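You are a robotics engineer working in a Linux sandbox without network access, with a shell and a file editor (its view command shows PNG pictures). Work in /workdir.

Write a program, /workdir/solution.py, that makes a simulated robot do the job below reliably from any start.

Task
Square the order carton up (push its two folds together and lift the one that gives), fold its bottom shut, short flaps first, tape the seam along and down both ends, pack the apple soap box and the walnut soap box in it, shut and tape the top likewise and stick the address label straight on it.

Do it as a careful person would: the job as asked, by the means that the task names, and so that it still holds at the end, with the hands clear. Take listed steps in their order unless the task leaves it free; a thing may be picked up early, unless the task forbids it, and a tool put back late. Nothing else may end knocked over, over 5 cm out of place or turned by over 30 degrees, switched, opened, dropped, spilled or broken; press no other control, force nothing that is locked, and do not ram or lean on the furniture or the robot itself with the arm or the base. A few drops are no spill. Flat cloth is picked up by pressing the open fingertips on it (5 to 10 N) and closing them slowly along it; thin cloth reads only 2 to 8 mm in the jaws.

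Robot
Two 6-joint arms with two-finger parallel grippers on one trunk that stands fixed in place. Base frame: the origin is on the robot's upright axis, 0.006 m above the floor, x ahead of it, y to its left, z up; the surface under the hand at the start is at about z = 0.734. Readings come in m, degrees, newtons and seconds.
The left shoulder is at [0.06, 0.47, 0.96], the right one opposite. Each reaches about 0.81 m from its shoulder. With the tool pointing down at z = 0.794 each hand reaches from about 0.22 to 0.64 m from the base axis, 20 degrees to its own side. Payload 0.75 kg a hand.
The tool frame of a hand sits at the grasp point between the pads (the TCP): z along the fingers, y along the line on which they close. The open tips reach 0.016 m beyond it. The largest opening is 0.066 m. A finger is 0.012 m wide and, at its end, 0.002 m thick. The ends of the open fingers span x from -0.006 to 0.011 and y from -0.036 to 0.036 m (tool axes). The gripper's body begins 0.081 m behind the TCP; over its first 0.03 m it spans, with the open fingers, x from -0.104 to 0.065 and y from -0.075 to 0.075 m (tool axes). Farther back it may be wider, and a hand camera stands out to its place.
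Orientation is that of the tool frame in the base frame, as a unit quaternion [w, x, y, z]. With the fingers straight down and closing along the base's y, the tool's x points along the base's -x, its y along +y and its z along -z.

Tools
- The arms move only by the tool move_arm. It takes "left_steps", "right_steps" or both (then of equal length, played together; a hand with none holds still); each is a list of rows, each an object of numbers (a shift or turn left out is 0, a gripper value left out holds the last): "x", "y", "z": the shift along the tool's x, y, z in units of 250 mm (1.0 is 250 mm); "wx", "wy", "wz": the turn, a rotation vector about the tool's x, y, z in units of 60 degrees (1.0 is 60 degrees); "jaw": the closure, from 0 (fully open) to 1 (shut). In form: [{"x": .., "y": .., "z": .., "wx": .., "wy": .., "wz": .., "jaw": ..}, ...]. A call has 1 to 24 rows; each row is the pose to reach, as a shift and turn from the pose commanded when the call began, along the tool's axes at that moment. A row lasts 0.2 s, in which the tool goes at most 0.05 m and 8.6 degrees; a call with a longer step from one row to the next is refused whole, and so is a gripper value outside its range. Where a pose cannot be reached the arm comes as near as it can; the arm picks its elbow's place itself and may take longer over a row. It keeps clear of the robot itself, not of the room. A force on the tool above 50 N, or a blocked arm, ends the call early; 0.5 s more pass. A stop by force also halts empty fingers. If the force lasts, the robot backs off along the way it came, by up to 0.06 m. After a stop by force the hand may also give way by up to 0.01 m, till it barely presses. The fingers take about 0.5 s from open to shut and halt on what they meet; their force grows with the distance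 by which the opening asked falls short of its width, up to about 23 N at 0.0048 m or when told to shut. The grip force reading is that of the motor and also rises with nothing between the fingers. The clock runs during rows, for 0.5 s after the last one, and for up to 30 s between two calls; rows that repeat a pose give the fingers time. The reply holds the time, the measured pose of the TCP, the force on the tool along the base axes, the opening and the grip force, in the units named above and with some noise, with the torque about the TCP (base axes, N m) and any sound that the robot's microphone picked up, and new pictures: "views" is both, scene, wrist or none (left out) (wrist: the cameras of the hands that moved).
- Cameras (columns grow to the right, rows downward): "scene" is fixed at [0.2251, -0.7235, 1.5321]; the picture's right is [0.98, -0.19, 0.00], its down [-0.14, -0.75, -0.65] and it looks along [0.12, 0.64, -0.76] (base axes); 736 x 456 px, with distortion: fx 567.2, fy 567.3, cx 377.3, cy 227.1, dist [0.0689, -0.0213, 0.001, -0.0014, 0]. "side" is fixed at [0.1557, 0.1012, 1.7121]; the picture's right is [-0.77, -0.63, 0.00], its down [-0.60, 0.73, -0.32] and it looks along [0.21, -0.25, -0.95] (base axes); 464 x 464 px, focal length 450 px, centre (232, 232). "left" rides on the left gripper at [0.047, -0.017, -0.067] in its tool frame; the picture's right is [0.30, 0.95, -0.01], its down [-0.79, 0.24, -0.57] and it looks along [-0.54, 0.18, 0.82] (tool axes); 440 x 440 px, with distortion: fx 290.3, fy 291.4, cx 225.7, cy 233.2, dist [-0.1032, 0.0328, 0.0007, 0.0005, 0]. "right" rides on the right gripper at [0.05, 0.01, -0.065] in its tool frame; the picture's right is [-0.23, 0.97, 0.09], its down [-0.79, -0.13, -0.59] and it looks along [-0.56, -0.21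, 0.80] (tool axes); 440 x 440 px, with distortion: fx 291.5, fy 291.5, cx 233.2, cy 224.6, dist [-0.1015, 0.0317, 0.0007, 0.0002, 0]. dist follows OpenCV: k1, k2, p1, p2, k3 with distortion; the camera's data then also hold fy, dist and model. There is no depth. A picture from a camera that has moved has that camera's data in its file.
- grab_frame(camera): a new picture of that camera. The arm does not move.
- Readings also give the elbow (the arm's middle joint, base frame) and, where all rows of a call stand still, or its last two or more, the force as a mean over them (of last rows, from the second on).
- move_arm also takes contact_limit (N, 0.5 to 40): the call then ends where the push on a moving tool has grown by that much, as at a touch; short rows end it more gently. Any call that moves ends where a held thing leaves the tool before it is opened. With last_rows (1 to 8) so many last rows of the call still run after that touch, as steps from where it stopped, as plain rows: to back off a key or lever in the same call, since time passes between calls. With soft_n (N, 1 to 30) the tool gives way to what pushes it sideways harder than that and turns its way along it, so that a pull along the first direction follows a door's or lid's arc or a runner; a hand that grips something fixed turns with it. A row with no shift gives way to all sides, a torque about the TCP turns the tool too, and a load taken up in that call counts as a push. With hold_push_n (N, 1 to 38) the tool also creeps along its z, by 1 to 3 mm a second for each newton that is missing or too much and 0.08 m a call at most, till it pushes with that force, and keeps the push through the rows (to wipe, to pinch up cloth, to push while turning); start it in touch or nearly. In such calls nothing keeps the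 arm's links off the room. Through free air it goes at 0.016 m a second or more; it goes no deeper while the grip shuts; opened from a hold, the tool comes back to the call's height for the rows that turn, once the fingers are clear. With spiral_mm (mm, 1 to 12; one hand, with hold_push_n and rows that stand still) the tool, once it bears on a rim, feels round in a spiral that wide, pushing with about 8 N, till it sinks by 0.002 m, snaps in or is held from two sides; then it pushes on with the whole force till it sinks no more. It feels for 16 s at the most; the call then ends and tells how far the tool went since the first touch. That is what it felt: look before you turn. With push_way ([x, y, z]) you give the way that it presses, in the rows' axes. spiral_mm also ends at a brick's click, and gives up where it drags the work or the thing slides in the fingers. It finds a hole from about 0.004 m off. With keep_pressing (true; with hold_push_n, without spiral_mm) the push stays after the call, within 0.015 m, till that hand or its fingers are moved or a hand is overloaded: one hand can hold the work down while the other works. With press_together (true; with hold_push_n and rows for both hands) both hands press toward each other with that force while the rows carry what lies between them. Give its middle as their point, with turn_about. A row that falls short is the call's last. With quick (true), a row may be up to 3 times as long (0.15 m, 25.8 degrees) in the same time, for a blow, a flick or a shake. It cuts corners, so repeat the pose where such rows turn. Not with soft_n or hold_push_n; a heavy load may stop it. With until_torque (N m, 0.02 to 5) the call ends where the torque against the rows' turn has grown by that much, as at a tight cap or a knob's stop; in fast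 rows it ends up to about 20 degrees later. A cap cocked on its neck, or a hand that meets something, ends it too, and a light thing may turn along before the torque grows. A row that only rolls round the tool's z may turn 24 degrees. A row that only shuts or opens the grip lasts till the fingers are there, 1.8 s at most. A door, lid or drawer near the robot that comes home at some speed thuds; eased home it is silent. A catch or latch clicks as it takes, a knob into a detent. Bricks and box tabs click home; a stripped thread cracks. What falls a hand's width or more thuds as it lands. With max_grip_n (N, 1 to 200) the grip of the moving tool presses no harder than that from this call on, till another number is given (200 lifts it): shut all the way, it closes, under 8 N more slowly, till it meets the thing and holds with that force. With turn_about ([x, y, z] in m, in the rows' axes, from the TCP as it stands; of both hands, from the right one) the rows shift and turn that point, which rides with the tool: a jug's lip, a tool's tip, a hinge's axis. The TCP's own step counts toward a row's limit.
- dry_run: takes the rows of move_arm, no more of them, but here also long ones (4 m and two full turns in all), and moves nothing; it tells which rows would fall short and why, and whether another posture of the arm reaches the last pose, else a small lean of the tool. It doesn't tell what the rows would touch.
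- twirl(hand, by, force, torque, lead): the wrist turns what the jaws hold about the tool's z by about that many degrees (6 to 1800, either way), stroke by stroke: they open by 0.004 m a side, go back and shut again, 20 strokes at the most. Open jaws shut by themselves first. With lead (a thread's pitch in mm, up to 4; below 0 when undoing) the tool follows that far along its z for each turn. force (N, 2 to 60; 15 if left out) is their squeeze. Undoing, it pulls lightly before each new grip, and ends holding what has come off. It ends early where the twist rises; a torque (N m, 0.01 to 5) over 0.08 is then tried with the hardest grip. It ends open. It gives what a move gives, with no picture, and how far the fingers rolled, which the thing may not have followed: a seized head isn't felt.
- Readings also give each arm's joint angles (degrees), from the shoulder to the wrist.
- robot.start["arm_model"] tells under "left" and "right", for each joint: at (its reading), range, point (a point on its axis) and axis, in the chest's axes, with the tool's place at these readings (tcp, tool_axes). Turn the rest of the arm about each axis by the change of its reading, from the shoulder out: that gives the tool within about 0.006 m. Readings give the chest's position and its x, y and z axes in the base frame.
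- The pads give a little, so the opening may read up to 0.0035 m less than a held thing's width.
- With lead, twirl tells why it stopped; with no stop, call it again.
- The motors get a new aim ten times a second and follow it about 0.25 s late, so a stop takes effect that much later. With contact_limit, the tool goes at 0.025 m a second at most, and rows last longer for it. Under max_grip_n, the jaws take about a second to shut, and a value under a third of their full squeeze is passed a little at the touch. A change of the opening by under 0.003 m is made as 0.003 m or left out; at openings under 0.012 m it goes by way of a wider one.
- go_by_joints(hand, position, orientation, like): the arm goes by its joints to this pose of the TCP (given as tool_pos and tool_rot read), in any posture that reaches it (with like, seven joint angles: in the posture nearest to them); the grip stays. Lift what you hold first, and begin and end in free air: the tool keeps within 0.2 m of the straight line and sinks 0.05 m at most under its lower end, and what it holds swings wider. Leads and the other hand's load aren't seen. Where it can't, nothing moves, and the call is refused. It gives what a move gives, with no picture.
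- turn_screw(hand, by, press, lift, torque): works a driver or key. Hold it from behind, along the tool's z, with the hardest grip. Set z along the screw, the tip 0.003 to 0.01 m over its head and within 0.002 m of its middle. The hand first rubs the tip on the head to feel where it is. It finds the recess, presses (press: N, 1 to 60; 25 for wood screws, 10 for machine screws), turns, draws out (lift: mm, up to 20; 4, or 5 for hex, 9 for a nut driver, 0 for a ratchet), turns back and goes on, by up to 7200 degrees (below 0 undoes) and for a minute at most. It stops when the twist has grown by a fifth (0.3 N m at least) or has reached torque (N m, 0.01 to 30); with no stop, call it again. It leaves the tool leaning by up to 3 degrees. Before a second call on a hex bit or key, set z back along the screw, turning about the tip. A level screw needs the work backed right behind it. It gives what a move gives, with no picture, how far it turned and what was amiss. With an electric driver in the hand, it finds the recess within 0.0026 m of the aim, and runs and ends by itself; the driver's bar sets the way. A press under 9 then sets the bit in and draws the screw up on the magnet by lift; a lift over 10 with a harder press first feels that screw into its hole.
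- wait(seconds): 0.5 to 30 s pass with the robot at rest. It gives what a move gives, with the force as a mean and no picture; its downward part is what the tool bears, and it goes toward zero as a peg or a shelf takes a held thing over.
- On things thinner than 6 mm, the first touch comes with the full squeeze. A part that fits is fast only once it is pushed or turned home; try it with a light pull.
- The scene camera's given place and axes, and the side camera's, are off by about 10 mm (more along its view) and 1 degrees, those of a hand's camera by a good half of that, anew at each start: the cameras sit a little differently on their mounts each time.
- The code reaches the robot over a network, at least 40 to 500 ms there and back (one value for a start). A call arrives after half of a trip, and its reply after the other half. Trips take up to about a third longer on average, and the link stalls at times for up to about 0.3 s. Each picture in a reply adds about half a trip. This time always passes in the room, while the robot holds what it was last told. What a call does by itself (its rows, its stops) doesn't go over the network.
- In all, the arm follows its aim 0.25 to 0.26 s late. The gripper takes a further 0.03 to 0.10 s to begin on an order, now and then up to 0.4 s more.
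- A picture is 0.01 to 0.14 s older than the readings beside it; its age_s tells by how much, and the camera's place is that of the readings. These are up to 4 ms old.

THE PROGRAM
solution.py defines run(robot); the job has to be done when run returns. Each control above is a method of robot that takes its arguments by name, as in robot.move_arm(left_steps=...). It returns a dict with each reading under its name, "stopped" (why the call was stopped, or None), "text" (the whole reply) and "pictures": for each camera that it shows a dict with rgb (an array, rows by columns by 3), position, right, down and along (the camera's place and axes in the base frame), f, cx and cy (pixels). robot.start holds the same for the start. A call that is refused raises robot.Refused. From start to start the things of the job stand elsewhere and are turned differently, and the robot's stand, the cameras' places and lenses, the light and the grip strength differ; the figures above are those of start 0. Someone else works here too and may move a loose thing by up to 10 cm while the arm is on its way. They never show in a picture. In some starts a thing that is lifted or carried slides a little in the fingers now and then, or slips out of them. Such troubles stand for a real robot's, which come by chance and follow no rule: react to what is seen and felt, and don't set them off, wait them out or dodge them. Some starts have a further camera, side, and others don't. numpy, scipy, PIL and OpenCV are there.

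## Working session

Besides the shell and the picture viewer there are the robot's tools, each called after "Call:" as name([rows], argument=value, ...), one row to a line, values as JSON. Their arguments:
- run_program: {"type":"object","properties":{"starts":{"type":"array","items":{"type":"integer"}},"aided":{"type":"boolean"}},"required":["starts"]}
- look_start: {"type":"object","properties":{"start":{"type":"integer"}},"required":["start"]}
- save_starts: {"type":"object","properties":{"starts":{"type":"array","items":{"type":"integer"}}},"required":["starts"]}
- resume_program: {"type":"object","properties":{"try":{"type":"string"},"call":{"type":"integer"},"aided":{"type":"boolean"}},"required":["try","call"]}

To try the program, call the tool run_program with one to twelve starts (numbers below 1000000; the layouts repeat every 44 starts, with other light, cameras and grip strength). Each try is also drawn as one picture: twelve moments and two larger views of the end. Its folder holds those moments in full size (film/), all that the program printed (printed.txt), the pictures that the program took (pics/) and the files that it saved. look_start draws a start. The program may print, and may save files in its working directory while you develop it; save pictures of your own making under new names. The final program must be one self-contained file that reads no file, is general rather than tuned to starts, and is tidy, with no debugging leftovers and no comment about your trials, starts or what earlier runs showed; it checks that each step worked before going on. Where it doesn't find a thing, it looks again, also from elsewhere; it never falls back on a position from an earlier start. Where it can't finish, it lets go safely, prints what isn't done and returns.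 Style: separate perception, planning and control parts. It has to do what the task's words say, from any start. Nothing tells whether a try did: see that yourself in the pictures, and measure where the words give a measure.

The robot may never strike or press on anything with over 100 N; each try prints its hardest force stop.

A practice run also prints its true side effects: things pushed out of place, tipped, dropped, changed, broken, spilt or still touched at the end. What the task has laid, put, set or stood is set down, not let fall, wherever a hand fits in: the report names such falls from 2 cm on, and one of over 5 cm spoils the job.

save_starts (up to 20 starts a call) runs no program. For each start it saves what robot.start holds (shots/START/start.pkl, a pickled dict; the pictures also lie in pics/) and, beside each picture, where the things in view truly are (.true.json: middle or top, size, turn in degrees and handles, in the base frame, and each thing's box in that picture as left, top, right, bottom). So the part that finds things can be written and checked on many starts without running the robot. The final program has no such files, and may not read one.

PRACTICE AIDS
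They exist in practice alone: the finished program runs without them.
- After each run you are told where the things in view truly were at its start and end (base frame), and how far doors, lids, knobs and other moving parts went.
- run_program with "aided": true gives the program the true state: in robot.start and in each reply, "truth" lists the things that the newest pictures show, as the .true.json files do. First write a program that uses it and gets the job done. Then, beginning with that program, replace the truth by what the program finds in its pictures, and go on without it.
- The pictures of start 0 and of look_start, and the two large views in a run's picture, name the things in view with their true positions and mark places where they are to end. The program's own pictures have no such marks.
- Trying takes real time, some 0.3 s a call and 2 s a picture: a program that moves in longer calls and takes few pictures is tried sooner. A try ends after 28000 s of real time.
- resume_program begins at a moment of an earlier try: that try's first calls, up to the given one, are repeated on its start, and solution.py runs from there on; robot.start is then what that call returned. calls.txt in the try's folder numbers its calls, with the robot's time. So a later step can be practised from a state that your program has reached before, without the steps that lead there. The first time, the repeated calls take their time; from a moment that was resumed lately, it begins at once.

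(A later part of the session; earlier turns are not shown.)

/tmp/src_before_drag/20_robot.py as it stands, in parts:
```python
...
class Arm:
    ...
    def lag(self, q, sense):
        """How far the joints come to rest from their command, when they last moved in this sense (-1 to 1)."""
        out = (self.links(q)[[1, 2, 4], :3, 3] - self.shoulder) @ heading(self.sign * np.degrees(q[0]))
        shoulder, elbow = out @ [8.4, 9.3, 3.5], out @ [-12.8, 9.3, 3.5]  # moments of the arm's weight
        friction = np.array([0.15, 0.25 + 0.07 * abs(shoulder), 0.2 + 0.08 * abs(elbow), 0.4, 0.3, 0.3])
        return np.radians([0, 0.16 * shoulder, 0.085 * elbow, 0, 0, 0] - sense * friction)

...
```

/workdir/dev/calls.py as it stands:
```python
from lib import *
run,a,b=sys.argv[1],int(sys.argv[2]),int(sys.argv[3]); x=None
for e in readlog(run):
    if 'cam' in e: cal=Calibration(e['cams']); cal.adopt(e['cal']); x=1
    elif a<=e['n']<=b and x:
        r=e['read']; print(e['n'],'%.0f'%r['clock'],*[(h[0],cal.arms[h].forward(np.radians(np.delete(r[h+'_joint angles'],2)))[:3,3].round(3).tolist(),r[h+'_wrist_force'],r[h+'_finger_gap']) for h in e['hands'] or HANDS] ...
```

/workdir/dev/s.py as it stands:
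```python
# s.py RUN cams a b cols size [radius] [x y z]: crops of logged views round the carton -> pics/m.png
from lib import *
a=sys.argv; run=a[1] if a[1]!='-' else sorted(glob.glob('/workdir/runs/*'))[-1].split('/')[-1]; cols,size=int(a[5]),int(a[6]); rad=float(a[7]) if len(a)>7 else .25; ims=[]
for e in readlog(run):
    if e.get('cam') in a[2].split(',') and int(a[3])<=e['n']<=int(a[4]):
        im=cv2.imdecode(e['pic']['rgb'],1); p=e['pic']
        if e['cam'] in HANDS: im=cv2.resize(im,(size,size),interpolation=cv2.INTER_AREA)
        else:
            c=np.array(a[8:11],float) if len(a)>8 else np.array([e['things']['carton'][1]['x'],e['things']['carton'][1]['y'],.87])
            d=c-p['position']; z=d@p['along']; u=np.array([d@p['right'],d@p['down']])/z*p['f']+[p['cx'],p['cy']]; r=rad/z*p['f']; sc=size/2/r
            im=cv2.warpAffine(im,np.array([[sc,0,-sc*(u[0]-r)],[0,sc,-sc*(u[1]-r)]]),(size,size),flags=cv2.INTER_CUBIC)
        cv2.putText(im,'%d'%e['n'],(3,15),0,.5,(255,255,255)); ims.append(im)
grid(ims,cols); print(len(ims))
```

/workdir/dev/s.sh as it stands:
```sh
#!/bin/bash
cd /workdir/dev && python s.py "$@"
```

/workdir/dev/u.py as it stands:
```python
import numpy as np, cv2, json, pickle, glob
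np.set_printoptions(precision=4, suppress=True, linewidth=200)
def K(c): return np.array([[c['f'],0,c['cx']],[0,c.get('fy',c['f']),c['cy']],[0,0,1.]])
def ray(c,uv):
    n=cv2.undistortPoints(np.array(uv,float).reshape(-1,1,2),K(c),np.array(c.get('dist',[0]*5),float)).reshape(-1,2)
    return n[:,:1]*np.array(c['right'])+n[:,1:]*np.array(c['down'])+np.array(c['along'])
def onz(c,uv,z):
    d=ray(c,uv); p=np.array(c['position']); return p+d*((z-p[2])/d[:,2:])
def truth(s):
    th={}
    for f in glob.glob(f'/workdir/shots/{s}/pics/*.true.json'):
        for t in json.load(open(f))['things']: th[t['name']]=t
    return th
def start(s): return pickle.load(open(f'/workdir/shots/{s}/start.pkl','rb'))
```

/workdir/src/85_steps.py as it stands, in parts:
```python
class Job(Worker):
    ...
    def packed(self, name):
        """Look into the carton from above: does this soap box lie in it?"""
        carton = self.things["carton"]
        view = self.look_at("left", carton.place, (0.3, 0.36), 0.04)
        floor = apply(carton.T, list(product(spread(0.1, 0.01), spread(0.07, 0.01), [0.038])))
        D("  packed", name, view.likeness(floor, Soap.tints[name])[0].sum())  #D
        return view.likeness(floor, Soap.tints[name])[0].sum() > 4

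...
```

```bash
cd /workdir
awk '/===== 1 /,0' runs/086_start44/dbg.txt | cut -c1-230 | head -120; cat src/65_skills.py src/68_places.py
```

```text
59 142s ===== 1 make room
59 142s plan [np.float64(2.9074021942487214), np.float64(3.263651619795443), np.float64(3.5631161363774426)] [ 0.4   -0.223] -87.0
59 142s move the walnut {'hand': 'left', 'side': -1, 'lean': 0, 'height': 0.008, 'tilt': 10, 'turn': 0, 'along': 0.022} 3.292
63 176s   see walnut {'x': 0.32, 'y': 0.029, 'yaw': 80.9, 'table': 0.734} agr [(0.69, 96), (0.74, 25), (0.35, 68)] res 0.51 err [-4. -3. -0.] -0.1
71 192s    l [0.325 0.326 0.765] err [ 4. -6.  2.] 1deg F [-0.1, -3.0, 9.3] gap 0.055
76 196s   see walnut {'x': 0.326, 'y': 0.297, 'yaw': 83.1, 'table': 0.734} agr [(0.77, 82), (0.7, 50), (0.32, 71)] res 0.54 err [-5. -2. -0.] 0.1
78 205s move the gun {'hand': 'right', 'side': -1, 'lean': -15, 'tilt': -10, 'height': 0.002} 2.802
82 208s   see gun {'x': 0.299, 'y': -0.576, 'yaw': -55.3, 'table': 0.734} agr [(0.0, 0), (0.39, 22), (0.63, 93)] res 0.81 err [-4.  2. -0.] -2.3
87 220s    r [ 0.338 -0.631  0.768] err [ 1. -2.  3.] 2deg F [-6.6, 3.3, 9.1] gap 0.022
92 224s   see gun {'x': 0.376, 'y': -0.657, 'yaw': -49.3, 'table': 0.734} agr [(0.0, 0), (0.46, 25), (0.57, 118)] res 0.78 err [-6.  3. -0.] -0.3
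94 232s move the apple {'styles': {'left': (0, 0, -25, -1)}} 1.722
99 239s   see apple {'x': 0.232, 'y': 0.039, 'yaw': 92.1, 'table': 0.734} agr [(0.77, 46), (0.89, 2), (0.62, 53)] res 0.54 err [-5. -2. -0.] 1.1
107 252s    l [0.279 0.043 0.781] err [-12. -12.   4.] 2deg F [-8.0, 2.7, 17.6] gap 0.0
109 255s    l [0.3   0.061 0.78 ] err [6. 0. 4.] 1deg F [2.7, -3.3, 12.2] gap 0.0
113 257s   see apple {'x': 0.295, 'y': 0.064, 'yaw': 88.9, 'table': 0.734} agr [(0.71, 49), (0.57, 25), (0.6, 62)] res 0.74 err [-7. -2. -0.] -0.1
113 257s move the apple {'hand': 'left', 'side': -1, 'lean': 0, 'height': 0.045, 'tilt': 0, 'turn': 0, 'along': 0} 2.471
117 264s   see apple {'x': 0.297, 'y': 0.063, 'yaw': 89.4, 'table': 0.734} agr [(0.74, 68), (0.72, 23), (0.37, 52)] res 0.70 err [-5. -3. -0.] 0.4
127 284s    l [0.48  0.349 0.764] err [ 0. -1.  1.] 0deg F [-1.9, 0.2, 5.0] gap 0.054
132 288s   see apple {'x': 0.48, 'y': 0.35, 'yaw': 89.5, 'table': 0.734} agr [(0.66, 89), (0.73, 44), (0.39, 52)] res 0.74 err [-5. -3. -0.] 0.5
132 288s astray []
134 294s move the carton {'styles': {'left': (0.85, -0.09, 30, 1), 'right': (0.85, 0, 10, 1)}} 2.907
140 304s   see carton {'x': 0.424, 'y': -0.149, 'yaw': -96.5, 'table': 0.734} agr [(0.8, 175), (0.91, 175), (0.47, 26), (0.58, 82)] res 1.00 err [-6. -0. -0.] -0.5
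149 320s    l [ 0.324 -0.151  0.763] err [23.  6.  6.] 2deg F [0.6, 12.1, 17.7] gap 0.0
149 320s    r [ 0.405 -0.476  0.753] err [-5. -3. -6.] 1deg F [-5.6, 0.5, 1.9] gap 0.0
151 323s    l [ 0.294 -0.16   0.763] err [8. 0. 6.] 1deg F [4.5, -6.0, 5.6] gap 0.0
151 323s    r [ 0.41  -0.473  0.754] err [-5. -6. -5.] 1deg F [-4.8, 0.2, 2.1] gap 0.0
156 326s   see carton {'x': 0.408, 'y': -0.259, 'yaw': -95.1, 'table': 0.734} agr [(0.25, 72), (0.28, 204), (0.28, 28), (0.05, 77)] res 0.77 err [ -15. -108.   -0.] -0.1
156 326s   see carton {'x': 0.419, 'y': -0.15, 'yaw': -94.7, 'table': 0.734} agr [(0.71, 112), (0.78, 132), (0.71, 48), (0.24, 23)] res 1.00 err [-4.  1. -0.] 0.3
156 326s plan [np.float64(2.3633465652233685), np.float64(3.044126303327716), np.float64(3.389843790515437)] [ 0.4   -0.223] -87.0
156 326s astray []
160 367s move the carton {'styles': {'left': (0.85, -0.09, 30, 1), 'right': (0.85, 0, 10, 1)}} 2.837
166 376s   see carton {'x': 0.418, 'y': -0.15, 'yaw': -95.2, 'table': 0.734} agr [(0.81, 173), (0.89, 174), (0.67, 31), (0.61, 83)] res 1.00 err [-5.  1. -0.] -0.2
174 392s    l [ 0.319 -0.152  0.762] err [17.  4.  5.] 2deg F [0.3, 11.1, 16.5] gap 0.0
174 392s    r [ 0.406 -0.476  0.754] err [-4. -3. -5.] 1deg F [-5.2, -0.3, 1.1] gap 0.0
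176 395s    l [ 0.298 -0.16   0.762] err [11.  2.  5.] 1deg F [-1.1, 12.7, 15.0] gap 0.0
176 395s    r [ 0.41  -0.473  0.755] err [-5. -4. -4.] 1deg F [-4.4, 0.2, 1.5] gap 0.0
181 397s   see carton {'x': 0.409, 'y': -0.231, 'yaw': -94.8, 'table': 0.734} agr [(0.31, 74), (0.36, 187), (0.4, 43), (0.03, 87)] res 0.77 err [-12. -78.  -0.] 0.2
181 397s   see carton {'x': 0.416, 'y': -0.151, 'yaw': -95.5, 'table': 0.734} agr [(0.69, 108), (0.73, 129), (0.5, 49), (0.48, 22)] res 1.00 err [-5.  2. -0.] -0.5
181 397s plan [np.float64(2.268364027576863), np.float64(3.041500836830167), np.float64(3.3818233487538594)] [ 0.4   -0.223] -87.0
181 397s astray []
185 438s move the carton {'styles': {'left': (0.85, -0.09, 30, 1), 'right': (0.85, 0, 10, 1)}} 2.746
191 447s   see carton {'x': 0.416, 'y': -0.151, 'yaw': -94.9, 'table': 0.734} agr [(0.78, 172), (0.87, 176), (0.76, 27), (0.54, 81)] res 1.00 err [-5.  2. -0.] 0.1
200 463s    l [ 0.326 -0.147  0.761] err [24.  9.  4.] 3deg F [-0.5, 12.5, 18.9] gap 0.0
200 463s    r [ 0.403 -0.477  0.752] err [-7. -4. -6.] 2deg F [-4.1, 0.2, 2.7] gap 0.0
202 466s    l [ 0.285 -0.163  0.762] err [21.  5.  5.] 2deg F [4.6, -1.7, 7.3] gap 0.0
202 466s    r [ 0.409 -0.472  0.753] err [-8. -3. -6.] 2deg F [-6.2, 0.2, 1.7] gap 0.0
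207 469s   see carton {'x': 0.405, 'y': -0.219, 'yaw': -93.4, 'table': 0.734} agr [(0.37, 82), (0.39, 184), (0.55, 42), (0.05, 78)] res 0.76 err [ -8. -62.  -0.] -0.4
207 469s   see carton {'x': 0.409, 'y': -0.158, 'yaw': -93.2, 'table': 0.734} agr [(0.79, 106), (0.89, 134), (0.62, 55), (0.67, 24)] res 1.00 err [-4. -1. -0.] -0.2
207 469s plan [np.float64(2.034025821298912), np.float64(3.040735844241685), np.float64(3.3795450042419604)] [ 0.4   -0.223] -87.0
207 469s astray []
212 509s move the carton {'styles': {'left': (0.85, -0.09, 30, 1), 'right': (0.85, 0, 10, 1)}} 2.523
218 519s   see carton {'x': 0.409, 'y': -0.157, 'yaw': -93.2, 'table': 0.734} agr [(0.76, 171), (0.9, 174), (0.73, 34), (0.39, 80)] res 1.00 err [-4. -0. -0.] -0.2
227 535s    l [ 0.318 -0.153  0.762] err [16.  4.  5.] 2deg F [-0.6, 12.8, 17.3] gap 0.0
227 535s    r [ 0.405 -0.477  0.752] err [-5. -4. -6.] 1deg F [-3.7, 0.0, 1.8] gap 0.0
229 538s    l [ 0.299 -0.16   0.761] err [13.  2.  4.] 2deg F [-0.6, 12.2, 17.3] gap 0.0
229 538s    r [ 0.41  -0.474  0.754] err [-5. -6. -5.] 1deg F [-3.6, -0.4, 0.7] gap 0.0
234 540s   see carton {'x': 0.405, 'y': -0.219, 'yaw': -93.3, 'table': 0.734} agr [(0.33, 80), (0.42, 186), (0.37, 48), (0.03, 85)] res 0.77 err [ -6. -60.  -0.] -0.3
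234 540s   see carton {'x': 0.407, 'y': -0.16, 'yaw': -93.0, 'table': 0.734} agr [(0.8, 100), (0.92, 136), (0.68, 55), (0.67, 19)] res 1.00 err [-4. -1. -0.] -0.0
234 540s plan [np.float64(1.9292924141843213), np.float64(3.036567098782384), np.float64(3.3669020609752787)] [ 0.4   -0.223] -87.0
234 540s astray []
238 581s move the carton {'styles': {'left': (0.85, -0.09, 30, 1), 'right': (0.85, 0, 10, 1)}} 2.431
244 591s   see carton {'x': 0.407, 'y': -0.159, 'yaw': -93.0, 'table': 0.734} agr [(0.81, 171), (0.89, 177), (0.64, 34), (0.55, 80)] res 1.00 err [-4.  0. -0.] -0.0
253 607s    l [ 0.317 -0.151  0.762] err [15.  6.  5.] 1deg F [-0.9, 11.2, 16.4] gap 0.0
253 607s    r [ 0.405 -0.476  0.753] err [-5. -4. -6.] 2deg F [-5.5, 1.1, 2.3] gap 0.0
255 610s    l [ 0.305 -0.157  0.762] err [33. 10.  5.] 3deg F [6.9, -0.9, 13.4] gap 0.0
255 610s    r [ 0.41  -0.473  0.753] err [-5. -4. -5.] 1deg F [-3.7, -0.2, 1.0] gap 0.0
260 612s   see carton {'x': 0.405, 'y': -0.22, 'yaw': -93.1, 'table': 0.734} agr [(0.33, 79), (0.41, 188), (0.35, 46), (0.03, 87)] res 0.77 err [ -6. -59.  -0.] -0.1
260 612s   see carton {'x': 0.407, 'y': -0.159, 'yaw': -92.8, 'table': 0.734} agr [(0.82, 100), (0.85, 141), (0.59, 56), (0.43, 19)] res 1.00 err [-4.  2. -0.] 0.2
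260 612s plan [np.float64(1.9777319972483018), np.float64(3.0359230569143003), np.float64(3.3647332754541783)] [ 0.4   -0.223] -87.0
260 612s astray []
264 653s move the carton {'styles': {'left': (0.85, -0.09, 30, 1), 'right': (0.85, 0, 10, 1)}} 2.48
270 662s   see carton {'x': 0.407, 'y': -0.159, 'yaw': -92.9, 'table': 0.734} agr [(0.78, 172), (0.83, 174), (0.66, 34), (0.57, 81)] res 1.00 err [-4.  2. -0.] 0.1
279 678s    l [ 0.319 -0.151  0.761] err [17.  5.  4.] 1deg F [-1.2, 12.1, 18.8] gap 0.0
279 678s    r [ 0.405 -0.475  0.754] err [-5. -3. -5.] 1deg F [-4.4, -0.6, 1.4] gap 0.0
281 681s    l [ 0.306 -0.156  0.762] err [36. 10.  5.] 3deg F [7.4, -1.9, 12.7] gap 0.0
281 681s    r [ 0.41  -0.473  0.755] err [-4. -4. -4.] 1deg F [-3.2, 0.6, 0.0] gap 0.0
286 684s   see carton {'x': 0.405, 'y': -0.219, 'yaw': -92.7, 'table': 0.734} agr [(0.4, 79), (0.41, 194), (0.35, 48), (0.04, 86)] res 0.77 err [ -6. -55.  -0.] -0.7
286 684s   see carton {'x': 0.409, 'y': -0.167, 'yaw': -92.8, 'table': 0.734} agr [(0.57, 112), (0.66, 147), (0.17, 57), (0.38, 27)] res 1.00 err [-2. -3. -0.] -0.8
286 684s CK 2
286 684s ===== 2 square the carton up
286 684s WHY square the carton up [('l finger-feeder p2', 9), ('l cam-feeder p2', 8), ('l rail-feeder p2', 5), ('l finger-feeder p1', 4), ('l rail-feeder p0', 3)]
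286 684s TROUBLE Trouble('no way to square the carton up') ['square', 'reach', 'choose', 'choose']
288 684s   >>   ('order ca', [0.411, -0.164, 0.736], -92.0, 0)
296 704s   see carton {'x': 0.405, 'y': -0.161, 'yaw': -92.2, 'table': 0.734} agr [(0.67, 246), (0.71, 226)] res 1.00 err [-6.  3. -0.] -0.2
298 704s   see gun {'x': 0.382, 'y': -0.655, 'yaw': -46.1, 'table': 0.734} agr [(0.0, 0), (0.65, 18)] res 0.00 err [-0.  5. -0.] 2.9
298 704s   see gun {'x': 0.381, 'y': -0.639, 'yaw': -42.8, 'table': 0.734} agr [(0.0, 0), (0.36, 25)] res 1.00 err [-1. 21. -0.] 6.2
302 712s   see gun {'x': 0.376, 'y': -0.658, 'yaw': -48.9, 'table': 0.734} agr [(0.72, 147), (0.0, 0), (0.46, 24)] res 0.53 err [-6.  2. -0.] 0.1
304 712s   see apple {'x': 0.48, 'y': 0.352, 'yaw': 89.2, 'table': 0.734} agr [(0.77, 87), (0.78, 43)] res 0.72 err [-5. -1. -0.] 0.2
306 712s   see feeder {'x': 0.463, 'y': 0.035, 'yaw': -102.3, 'table': 0.734} agr [(0.67, 163), (0.51, 166)] res 1.00 err [-7. -4. -1.] -0.3
308 712s   see walnut {'x': 0.326, 'y': 0.297, 'yaw': 83.7, 'table': 0.734} agr [(0.82, 74), (0.76, 55)] res 0.64 err [-5. -2. -0.] 0.7
308 712s astray []
310 724s CK 2r1
310 724s WHY square the carton up [('l finger-feeder p2', 10), ('l cam-feeder p2', 9), ('l rail-feeder p2', 8), ('l finger-feeder p1', 3), ('l cam-feeder p1', 2)]
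310 724s TROUBLE Trouble('no way to square the carton up') ['square', 'reach', 'choose', 'choose']
312 724s   >>   ('order ca', [0.411, -0.164, 0.736], -92.0, 0)
315 727s   see carton {'x': 0.404, 'y': -0.165, 'yaw': -92.3, 'table': 0.734, 'flap1': -2.5, 'flap3': 0.0, 'flap0': 0.0, 'flap2': 0.0} agr [(0.75, 246), (0.8, 226)] res 1.00 err [-7. -1. -0.] -0.3
317 727s   see gun {'x': 0.378, 'y': -0.662, 'yaw': -48.9, 'table': 0.734} agr [(0.0, 0), (0.6, 15)] res 0.00 err [-4. -2. -0.] 0.1
317 727s   see gun {'x': 0.386, 'y': -0.651, 'yaw': -43.5, 'table': 0.734} agr [(0.0, 0), (0.62, 15)] res 0.00 err [ 4.  9. -0.] 5.5
321 735s   see gun {'x': 0.377, 'y': -0.658, 'yaw': -49.0, 'table': 0.734} agr [(0.73, 133), (0.0, 0), (0.53, 24)] res 0.53 err [-5.  2. -0.] 0.0
323 735s   see apple {'x': 0.48, 'y': 0.352, 'yaw': 89.3, 'table': 0.734} agr [(0.71, 96), (0.77, 42)] res 0.74 err [-5. -1. -0.] 0.3
325 735s   see feeder {'x': 0.463, 'y': 0.035, 'yaw': -102.3, 'table': 0.734} agr [(0.68, 163), (0.54, 166)] res 1.00 err [-7. -4. -1.] -0.3
327 735s   see walnut {'x': 0.326, 'y': 0.298, 'yaw': 83.8, 'table': 0.734} agr [(0.84, 74), (0.78, 55)] res 0.65 err [-5. -1. -0.] 0.8
327 735s astray []
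329 745s CK 2r2
329 745s WHY square the carton up [('l finger-feeder p2', 11), ('l cam-feeder p2', 9), ('l rail-feeder p2', 8), ('l finger-feeder p1', 3), ('l cam-feeder p1', 2)]
329 745s Traceback (most recent call last):
  File "solution.py", line 2669, in run
    step(); break
    ~~~~^^
  File "solution.py", line 2307, in square
    motion = self.reach("square the carton up", "carton", raised=[raised if flat else -0.005], **SQUARING)
  File "solution.py", line 2095, in reach
    motion = self.planner.choose(purpose, self.planner.options(name, before, make, **choices), [name])
  File "solution.py", line 2707, in choose
    try: return _choose(s, purpose, motions, without, margin)
                ~~~~~~~^^^^^^^^^^^^^^^^^^^^^^^^^^^^^^^^^^^^^^
  File "solution.py", line 1167, in choose
    raise Trouble("no way to " + purpose)
sol.Trouble: no way to square the carton up



# ======================================================================================
# Planning: the motions of the job
# ======================================================================================

def tool_at(point, R, aside=0.0):
    """The tool's pose when the point lies at its fingertips, so far aside along its y."""
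    return pose(point - R @ [0, aside, TIP], R)


def leaning(toward, degrees):
    """The direction of fingers that point down while the hand leans this way."""
    return -UP * cos(degrees) - toward * sin(degrees)


def backed(T, distance):
    return T @ pose(-distance * UP)


def moving(thing, hand, side, lean, goal, height, tilt=0, turn=0, along=0.0):
    """The fingers take a soap box, or the tape gun's handle, across its width, so far along from the usual place.

    The hand leans toward its shoulder; it may also tilt across, and stand turned against the thing, which then gives way.
    Phases: down to it; over to the goal; up again.
    """
    ahead, across = (axis * np.sign(axis @ (Arm(hand).shoulder - thing.place)) for axis in thing.T[:3, :2].T)
    spot = apply(thing.T, thing.hold) + along * ahead
    grasp, twisted = tool_at(spot, axes(leaning(ahead, lean) - across * sin(tilt), side * across)), about(spot, UP, turn)
    there, pull = goal.T @ inverse(thing.T) @ grasp, thing.drag * unit(goal.place - thing.place + 1e-9)
    cost = goal.cost + 0.005 * abs(lean) + 0.05 * (abs(tilt) + abs(turn)) + 15 * abs(along) + 15 * height
    motion = Motion(hand, shifted(twisted @ grasp, 0.05 * UP), thing.gap, thing.solids(), cost=cost)
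    motion.breadth = thing.breadth
    motion.to(twisted @ grasp, work=thing.solids().at(twisted), step=0.012).then().by(height * UP, gap=0, force=pull, step=0.012, carry=True)
    motion.to(shifted(there, height * UP), step=0.008 if thing.drag else 0.02, carry=True).to(there, force=0, step=0.008, carry=True)
    return motion.then().by(0.05 * UP, gap=thing.gap)


MOVING_GUN = dict(make=moving, hand=["right"], side=(1, -1), lean=(0, 15, 30, -15), tilt=(0, -10), height=[0.002])
MOVING_SOAP_PLAINLY = dict(make=moving, hand=["left"], side=(1, -1), lean=(0, 20, 35), height=[0.008])
MOVING_SOAP = dict(MOVING_SOAP_PLAINLY, hand=HANDS, lean=(0, 20, 35, 50, -25), tilt=(0, 10, -10, -20), turn=(0, 15, -15), along=(0, 0.022, -0.022))


def dragging(thing, styles, goal):
    """Shut fingertips press on the flat carton, or on a soap box, and draw it along the table to the goal.

    A hand's style tells how far toward its own end it presses and how far aside, its lean toward the shoulder, and its
    roll. Phases: down; draw; off.
    """
    touch, cost = [], goal.cost
    for hand, (part, aside, lean, roll) in styles.items():
        spot = apply(thing.T, (thing.hold[0] + Arm(hand).sign * part * thing.size[0] / 2, aside, thing.size[2]))
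        toward = unit((Arm(hand).shoulder - spot) * [1, 1, 0])
        touch.append(tool_at(spot, axes(leaning(toward, lean), roll * toward)))
        cost += 0.005 * abs(lean) + 2 * abs(aside) + 2 * thing.size[0] * (1 - part)
    there = goal.T @ inverse(thing.T) @ touch
    motion = Motion(styles, shifted(touch, 0.04 * UP), 0, thing.solids(), cost=cost).by(-0.03 * UP, step=0.012).then()
    motion.to(touch, step=0.005).to(force=2 * unit((there - touch)[:, :3, 3] + 1e-9) - 8 * UP, rows=4)
    return motion.to(there, step=0.008, turn=2, carry=True).then().to(force=0, rows=5).by(0.05 * UP)


DRAGGING_CARTON = dict(make=dragging, styles=list(product((0.85, 0.4, 0), (0, -0.09, 0.09), (10, 30, 48), (1, -1))))
DRAGGING_SOAP = dict(make=dragging, styles=[{hand: (0, 0, *style)} for hand, *style in product(HANDS, (-25, 0, 25, 48), (1, -1))])


def squaring(carton, along, lean, swing, roll, raised=0.0):
    """The left fingertips stop the one fold while a pad of the right hand pushes the other toward it and lifts it.

    The pad pushes on the cut edge of the upper wall, where the flat carton gives. When the walls stand upright, the other
    finger bears on top, so that the table holds the carton and the left hand can make way, and draws them far over:
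    they spring back to about square. Phases: down beside the folds; push and lift a little; on to the end; ease off and go.
    """
    u, v = carton.T[:3, :2].T
    out, upright, widest = rotation(UP, swing) @ -u, 91, max(lean, 44 + 0.2 * swing)

    def key(corner, hard=1.0, clear=0.0, above=0.0, away=0 * UP, on_top=None):
        wider = np.interp(corner, (45, 85), (0, widest - lean))  # the left hand leans out, and moves in to gain room for it
        now = carton.moved((0.003 * wider - 0.005) * u).changed(corner=corner)
        stop = now.place + along * v - (LENGTH / 2 + 0.003) * u + (0.001 + above) * UP + away
        fold = now.place + along * v + (LENGTH / 2 + WIDTH * cos(corner) + clear) * u + (CARD + WIDTH * sin(corner) + above) * UP
        if on_top:
            tilt, gap = on_top
            right = tool_at(fold + CARD * UP - 0.052 * u, axes(leaning(u, tilt), -u), gap / 2)
            push, lift = (np.interp(corner, (upright, 100, 110, 135), newtons) for newtons in ((2, 0.5, 0, -0.5), (-15, -13, -8, -6)))
        else:
            gap = np.interp(corner, (40, 80), (OPEN, 0.054))
            right = tool_at(fold + (0.0004 + raised) * UP, axes(leaning(u, 20), -u), -gap / 2)
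            push = np.interp(corner + 2 * carton.corner, (14, 24, 34, 64), (16, 8, 5, 3))
            lift = np.interp(corner, (20, 30, 60), (2, 1, -0.5))
        down = np.interp(corner, (10, 30, 50), (8, 4, 0)) * (not above)
        return dict(T=[tool_at(stop, axes(leaning(out, lean + wider), roll * out)), right], gap=(0, gap), work=now.solids(),
                    force=[(0.6 * hard * push * u - down * UP) * (not away.any()), hard * (lift * UP - push * u)])

    motion = Motion(HANDS, **key(carton.corner, 0, 0.015, 0.05), cost=10 * abs(along) + 0.03 * abs(lean - 39) + 0.015 * swing)
    motion.to(**key(carton.corner, 0, 0.015, away=0.004 * UP), step=0.01).then().to(**key(carton.corner, 0, 0.015), rows=3)
    motion.to(**key(carton.corner, 0.25), rows=6).to(**key(carton.corner), rows=7)
    for corner in (5, 10, 20, 30, 40):
        motion.to(**key(max(corner, carton.corner)), step=0.005)
    motion.then()
    for corner in np.linspace(max(50, carton.corner), upright, 4):
        motion.to(**key(corner), step=0.008, turn=3)
    motion.to(**key(upright, 0.6, on_top=(4, 0.054)), rows=5).to(**key(upright, on_top=(4, OPEN)), rows=3)
    for away, step in ((0.012 * (UP - u), 0.004), (0.16 * UP - 0.09 * u, 0.03)):
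        motion.to(**key(upright, away=away, on_top=(0, OPEN)), step=step)
    for corner in np.linspace(upright, 138, 6):
        motion.to(**key(corner, away=away, on_top=(0, OPEN)), step=0.007)
    motion.then()
    for part in np.linspace(0.8, 0, 5):
        motion.to(**key(80 + 55 * part, 0.1 + 0.7 * part, away=away, on_top=(0, OPEN)), step=0.012)
    return motion.by([0 * UP, 0.06 * UP], force=0)


SQUARING = dict(make=squaring, along=(0, -0.03, 0.03), lean=(37, 30, 45), swing=(0, 20), roll=(1, -1))


# ======================================================================================
# Planning: where things are to be
# ======================================================================================

LOOSE = ("gun", *Soap.tints)
WORK_AREA = Boxes.spanning((0.2, 0.54, -0.27, 0.15, 0, 0.19), (0.2, 0.48, -0.38, 0.23, 0, 0.04))


def room_from(thing, zones):
    return min(thing.solids().clearance(zone, 0.07).min() for zone in zones)


def squaring_places(planner, carton):
    """Places for the flat carton, the most promising first."""
    needs = Boxes.spanning((-0.2, -0.11, -0.08, 0.03, 0, 0.1), (0.26, 0.35, -0.04, 0.04, 0, 0.15), (-0.13, 0.26, -0.13, 0.13, 0, 0.15))
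    goals = [carton.changed(x=x, y=y, yaw=yaw) for x, y, yaw in product(np.arange(0.3, 0.5, 0.02), np.arange(-0.26, 0.05, 0.02), (-87, -78))]
    T, furniture = np.array([goal.T for goal in goals]), planner.furniture(["carton"])
    costs = sum(weight * (0.02 - needs[k:k + 1].at(T).clearance(furniture, 0.02)) for k, weight in enumerate((15, 40, 60)))
    costs += 25 * np.maximum(np.linalg.norm((T @ [-LENGTH / 2, 0, 0, 1])[:, :2] - Arm("left").shoulder[:2], axis=1) - 0.6, 0)
    costs += [3 * apart(goal, carton) + 200 * max(0.07 - planner.on_table(goal.walls()[:, :3, 3]), 0) for goal in goals]
    return [carton] + [goals[k] for k in np.argsort(costs)[:50]]


def can_stand_up(planner, carton, shift=0.0):
    """Can the carton be stood up when it lies squared, and so much farther to the left?"""
    lying = carton.moved(-shift * carton.T[:3, 0]).changed(corner=carton.corner if carton.corner > 60 else 85)
    goals = [Carton(lying.x, lying.y + far, lying.yaw + 180 + turn, lying.table) for far, turn in ((0, 0), (0.04, 5))]
    return bool(planner.best_on("carton", lying, goal=goals, **STANDING_UP))


def shoving_plan(planner, carton):
    """A motion that brings the lying carton to where it can be stood up, if there is one."""
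    far = next((far for far in np.arange(0.04, 0.22, 0.02) if all(can_stand_up(planner, carton, far - off) for off in (0, 0.02))), 0.06)
    return planner.best_on("carton", carton, far=[far], **SHOVING)


def squaring_plan(planner, carton):
    """The motions that drag the flat carton to a good place, if need be, and square it up there. Where one drag doesn't
    do, it is just a drag toward such a place."""
    def drag(goal):
        return planner.best_on("carton", carton, goal=[goal], **DRAGGING_CARTON)

    plans, good = {}, []
    for goal in squaring_places(planner, carton):
        motions = [planner.best_on("carton", goal.moved(off * Y), **SQUARING) for off in (-0.004, 0.012)]
        if all(motions) and goal is not carton:
            good.append(goal)
            motions.insert(0, drag(goal))
        if all(motions):
            afterward = next((cost for cost, shift in ((0, -0.06), (0.8, 0), (1.5, 0.06)) if can_stand_up(planner, goal.moved(0 * X, -3), shift)), 6)
            plans[motions[-2].cost + motions[-1].cost + 1.6 * (goal is not carton) + afterward] = motions
        if len(good) == 16 or min(plans, default=np.inf) < (6.4, 8, 8, 11)[min(len(good), 3)]:
            break
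    if plans:
        return plans[min(plans)]
    for part, goal in product((0.5, 0.25), good[:4]):
        motion = drag(carton.moved(part * (goal.place - carton.place), part * (goal.yaw - carton.yaw)))
        if motion:
            return [motion]
    raise Trouble("no place to square the carton up")


def well_placed(planner, name, thing, zones, margin):
    """Is a loose thing clear of the zones and the work area, and can it be taken from there when it is needed?"""
    area = WORK_AREA.at(pose([thing.table * UP]))
    taking = dict(TAKING_GUN, lean=[42]) if name == "gun" else TAKING_SOAP
    return room_from(thing, (area, *zones)) > margin and bool(planner.keeping_clear(area[:1]).best_on(name, thing, margin, **taking))


def free_places(planner, name):
    """Places on the table for a loose thing, the nearest first."""
    thing, furniture = planner.things[name], planner.furniture([name])
    if name == "gun":
        places = [thing.moved(by, turn) for *by, turn in product(spread(0.12, 0.02), np.arange(-0.16, 0.03, 0.02), spread(30, 15))]
    else:
        places = [thing.changed(x=x, y=y, yaw=thing.yaw + turn)
                  for x, y, turn in product(np.arange(0.28, 0.58, 0.04), np.arange(0.07, 0.4, 0.04), spread(90, 45))]
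    for place in sorted(places, key=partial(apart, thing)):
        if room_from(place, [furniture]) > 0.025 and planner.on_table(apply(place.T, place.hold)) > 0.055:
            yield place.changed(cost=2 * apart(thing, place))


def close_to(thing):
    places = [thing.moved(by, turn) for *by, turn in product(spread(0.015, 0.015), spread(0.015, 0.015), spread(10, 10))]
    return [place.changed(cost=30 * apart(thing, place)) for place in places]


def moving_plan(planner, name, goals):
    """A motion that brings a loose thing to one of the goals, if there is one. The tape gun stays on the table."""
    thing, goals, skill = planner.things[name], list(goals), MOVING_GUN if name == "gun" else MOVING_SOAP
    for hand in skill["hand"]:
        grasps = planner.feasible(planner.options(name, thing, **dict(skill, hand=[hand], goal=[thing])), (name, *HANDS))
        for grasp in sorted(grasps, key=lambda grasp: grasp.cost)[:6]:
            choices = dict(only(grasp.choice), goal=goals, height=skill["height"] + [0.045, 0.09] * (name != "gun"))
            motion = planner.best_on(name, thing, make=moving, **choices)
            if motion:
                return motion
    return None


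def tidying_plans(planner, zones):
    """Gives names of loose things that are not well placed, with motions, or None, that would help: first those that
    bring them to a good place, then those that bring or drag them to where the left hand has room to take them."""
    def in_the_open(soap):
        return planner.on_table(soap.place) > 0.05 and planner.best_on(name, soap, 0.012, goal=[soap], **MOVING_SOAP_PLAINLY)

    astray = [name for name, thing in planner.things.items() if name in LOOSE and not well_placed(planner, name, thing, zones, 0.01)]
    soaps = {name: planner.things[name] for name in astray if name != "gun"}
    for name in sorted(astray, key=lambda name: -planner.things[name].y):
        good = (place for place in free_places(planner, name) if well_placed(planner, name, place, zones, 0.024))
        yield name, moving_plan(planner, name, islice(good, 0, 48, 3))
    for name, soap in soaps.items():
        nearer = (place for place in free_places(planner, name) if (place.place - soap.place) @ heading(140) > 0.05)
        yield name, moving_plan(planner, name, islice(filter(in_the_open, nearer), 16))
    for (name, soap), far in product(soaps.items(), (0.03, 0.06, 0.1, 0.15)):
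        goals = list(filter(in_the_open, (soap.moved(far * heading(way)) for way in range(0, 360, 20))))
        yield name, planner.best_on(name, soap, goal=goals, **DRAGGING_SOAP)


def flipped(carton):
    return Carton(carton.x, carton.y, carton.yaw, carton.table).changed(below=90.0, corner=180 - carton.corner)


def flipping_in_place(carton, **how):
    return handling(carton, goal=flipped(carton), **how)


class Station:
    """A place for the carton at which certain motions can be done. It lies round about x, y and the seam's azimuth."""

    def __init__(self, x, y, azimuth, *skills):
        self.usual, self.skills = np.array([x, y, azimuth]), skills

    def cost(self, planner, carton, skills=None):
        planner, total = planner.given(carton=carton), 0.0
        for skill in skills or self.skills:
            name = "feeder" if skill is TAKING_LABEL else "carton"
            motion = planner.best_on(name, planner.things[name], **skill)
            if not motion:
                return np.inf
            total += motion.cost
        return total

    def find(self, planner, carton, after, way):
        """The best place to which the carton can be brought this way, or else one part of the way to it; after is its
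        shape from then on."""
        offsets = np.array(list(product(spread(0.1, 0.025), spread(0.075, 0.025), spread(16, 8))))
        now, furniture = np.r_[carton.middle[:2, 3], azimuth(seam_of(carton)[1])], planner.furniture(["carton"])

        def goal(k, part=1.0):
            return after.changed(**dict(zip(("x", "y", "yaw"), now + part * (self.usual + offsets[k] - now))))

        @lru_cache(None)
        def roughly(k):
            there = goal(k)
            room, inside = there.solids().clearance(furniture, 0.05), planner.on_table(there.walls()[:, :3, 3])
            aside = np.cross(heading((there.yaw + now[2]) / 2), there.place - carton.place) @ UP * (after is carton)
            cost = np.linalg.norm(offsets[k] / (0.06, 0.04, 14)) + 30 * (0.05 - room) + 60 * max(0.025 - inside, 0) + 30 * abs(aside)
            return np.inf if room < 0.012 or inside < -0.025 else cost

        @lru_cache(None)
        def closely(k):
            cost = roughly(k) + (roughly(k) < np.inf and 0.5 * self.cost(planner, goal(k)))
            os.environ.get("WHY") and D("  station", goal(k).place[:2], goal(k).yaw, cost, WHYST(self, planner, carton, goal(k), way))  #D
            return cost

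        for part in (1.0, 0.6, 0.3, 0.0):
            places = (k for k in sorted(range(len(offsets)), key=roughly)[:60] if closely(k) < np.inf)
            costs = ((closely(k) + 0.5 * self.cost(planner, carton, [dict(way, goal=[goal(k, part)])]), k) for k in places)
            found = list(islice((entry for entry in costs if entry[0] < np.inf), 3))
            if found:
                return goal(min(found)[1], part)
        raise Trouble("no place to work on the carton")


FOLDING_STATION = Station(0.39, -0.05, 112, FOLDING[SHORT])
TAPING_STATION = Station(0.42, -0.095, 138, dict(TAPING, held=[HeldGun(49)], first=[90], last=[28]), HOLDING_ASTRIDE, HOLDING_ASIDE)
SHUTTING_STATION = Station(*TAPING_STATION.usual, *TAPING_STATION.skills, *(FOLDING[flap,] for flap in LONG))
FLIPPING_STATION = Station(0.39, -0.055, 100, dict(LIFTING, make=flipping_in_place, turn=(180, -180)))
PACKING_STATION = Station(0.37, -0.02, 108, *(dict(PACKING, hand=["left"], slot=[slot]) for slot in (-1, 1)))
LABEL_STATION = Station(0.38, -0.13, 140, TAKING_LABEL, *(dict(LAYING_LABEL, grip=[label_grip(-50, roll)]) for roll in (1, -1)))
```

```bash
cd /workdir && python dev/calls.py 086_start44 138 156 | cut -c1-260; dev/s.sh 086_start44 scene,side,left,right 136 157 4 400 0.33 0.42 -0.2 0.74; python - <<'EOF'
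import sys; sys.path.insert(0,'dev')
from u import truth
for t in truth(0).values() if isinstance(truth(0),dict) else truth(0): print(t)
EOF
```

```text
141 308 ('l', [0.342, -0.053, 0.798], [-1.7, 2.3, 1.6], 0.0) ('r', [0.396, -0.381, 0.799], [0.1, 0.2, 0.4], 0.0) 
142 309 ('l', [0.339, -0.051, 0.796], [3.7, -9.1, -4.0], 0.0) 
143 310 ('l', [0.34, -0.049, 0.797], [3.5, -8.4, -3.6], 0.0) 
144 311 ('l', [0.342, -0.047, 0.795], [-3.0, 5.6, 1.5], 0.0) 
145 312 ('l', [0.342, -0.05, 0.768], [-2.4, 5.6, 2.8], 0.0) ('r', [0.395, -0.379, 0.769], [1.3, 0.2, 2.9], 0.0) 
146 313 ('l', [0.341, -0.052, 0.768], [-3.1, 5.8, 2.9], 0.0) ('r', [0.395, -0.38, 0.768], [0.2, 1.3, 3.0], 0.0) 
147 314 ('l', [0.34, -0.049, 0.766], [-2.6, 6.6, 2.7], 0.0) ('r', [0.394, -0.381, 0.767], [-0.3, -0.5, 1.0], 0.0) 
148 315 ('l', [0.343, -0.052, 0.768], [1.5, -1.2, 1.6], 0.0) ('r', [0.395, -0.381, 0.769], [2.7, 1.1, -4.0], 0.0) 
149 320 ('l', [0.322, -0.15, 0.759], [0.6, 12.1, 17.7], 0.0) ('r', [0.404, -0.477, 0.752], [-5.6, 0.5, 1.9], 0.0) 
150 322 ('l', [0.293, -0.159, 0.759], [6.3, -7.3, 6.0], 0.0) ('r', [0.409, -0.476, 0.753], [-4.5, -0.6, 1.6], 0.0) 
151 323 ('l', [0.292, -0.159, 0.759], [4.5, -6.0, 5.6], 0.0) ('r', [0.409, -0.473, 0.753], [-4.8, 0.2, 2.1], 0.0) 
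152 326 ('l', [0.301, -0.156, 0.804], [0.5, -2.0, -4.9], 0.0) ('r', [0.411, -0.475, 0.81], [-0.8, 0.3, -4.5], 0.0) 
8
{'name': 'order carton', 'centre': [0.43, -0.149, 0.736], 'size': [0.22, 0.101, 0.004], 'yaw': -96.0, 'tilt': 0, 'foot_top_z': [0.734, 0.738], 'box': [62, 110, 72, 166]}
{'name': 'apple soap box', 'centre': [0.237, 0.041, 0.749], 'size': [0.08, 0.054, 0.03], 'yaw': -89.0, 'tilt': 0, 'foot_top_z': [0.734, 0.764], 'box': [183, -5, 217, 6]}
{'name': 'order carton inside', 'top': [0.386, -0.144, 0.813], 'size': [0.208, 0.138], 'yaw': -96.0}
{'name': 'walnut soap box', 'centre': [0.324, 0.032, 0.749], 'size': [0.08, 0.054, 0.03], 'yaw': -99.0, 'tilt': 0, 'foot_top_z': [0.734, 0.764], 'box': [87, 3, 197, 113]}
{'name': 'address label', 'centre': [0.444, 0.044, 0.81], 'size': [0.076, 0.114, 0.0], 'yaw': -102.0, 'tilt': 0, 'foot_top_z': [0.809, 0.81], 'box': [93, 132, 188, 264]}
{'name': 'label feeder', 'centre': [0.47, 0.039, 0.772], 'size': [0.12, 0.118, 0.075], 'yaw': -102.0, 'tilt': 0, 'foot_top_z': [0.734, 0.809], 'box': [65, 133, 195, 286]}
{'name': 'order carton front bottom flap', 'centre': [0.342, -0.139, 0.736], 'handles': [[0.316, -0.1, 0.736]], 'moves': 'turns', 'axis': [0.11, 0.99, 0.0], 'pivot': [0.38, -0.144, 0.736], 'now': 0.0, 'shut_open': [90.0, 0.0], 'box': [-3, -2, 84, 114]}
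{'name': 'order carton left bottom flap', 'centre': [0.349, -0.105, 0.743], 'handles': [[0.317, -0.125, 0.744]], 'moves': 'turns', 'axis': [-0.11, -0.99, 0.03], 'pivot': [0.387, -0.109, 0.743], 'now': 0.0, 'shut_open': [90.0, 0.0], 'box': [-10, -2, 82, 119]}
{'name': 'order carton back bottom flap', 'centre': [0.325, -0.288, 0.745], 'handles': [[0.291, -0.32, 0.745]], 'moves': 'turns', 'axis': [-0.11, -0.99, 0.0], 'pivot': [0.363, -0.292, 0.745], 'now': 0.0, 'shut_open': [90.0, 0.0]}
{'name': 'order carton left wall', 'centre': [0.434, -0.114, 0.743], 'moves': 'turns', 'axis': [-0.99, 0.11, 0.0], 'pivot': [0.425, -0.189, 0.744], 'now': 2.0, 'shut_open': [90.0, 0.0], 'box': [-11, 86, 72, 172]}
{'name': 'order carton back wall', 'centre': [0.413, -0.298, 0.745], 'moves': 'turns', 'axis': [-0.99, 0.11, 0.0], 'pivot': [0.401, -0.407, 0.743], 'now': 178.0, 'shut_open': [90.0, 0.0]}
{'name': 'order carton right bottom flap', 'centre': [0.325, -0.323, 0.739], 'handles': [[0.298, -0.296, 0.738]], 'moves': 'turns', 'axis': [0.11, 0.99, -0.03], 'pivot': [0.363, -0.328, 0.739], 'now': -0.0, 'shut_open': [90.0, 0.0]}
{'name': 'order carton right wall', 'centre': [0.409, -0.333, 0.739], 'moves': 'turns', 'axis': [-0.99, 0.11, 0.0], 'pivot': [0.417, -0.259, 0.738], 'now': 2.0, 'shut_open': [90.0, 0.0]}
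{'name': 'order carton left top flap', 'centre': [0.518, -0.124, 0.743], 'handles': [[0.548, -0.127, 0.743]], 'moves': 'turns', 'axis': [0.11, 0.99, -0.03], 'pivot': [0.48, -0.12, 0.743], 'now': 0.0, 'shut_open': [90.0, 0.0]}
{'name': 'order carton front top flap', 'centre': [0.518, -0.159, 0.736], 'handles': [[0.548, -0.163, 0.736]], 'moves': 'turns', 'axis': [-0.11, -0.99, 0.0], 'pivot': [0.48, -0.155, 0.736], 'now': 0.0, 'shut_open': [90.0, 0.0]}
{'name': 'order carton back top flap', 'centre': [0.501, -0.308, 0.745], 'handles': [[0.531, -0.312, 0.745]], 'moves': 'turns', 'axis': [0.11, 0.99, 0.0], 'pivot': [0.463, -0.304, 0.745], 'now': 0.0, 'shut_open': [90.0, 0.0]}
```

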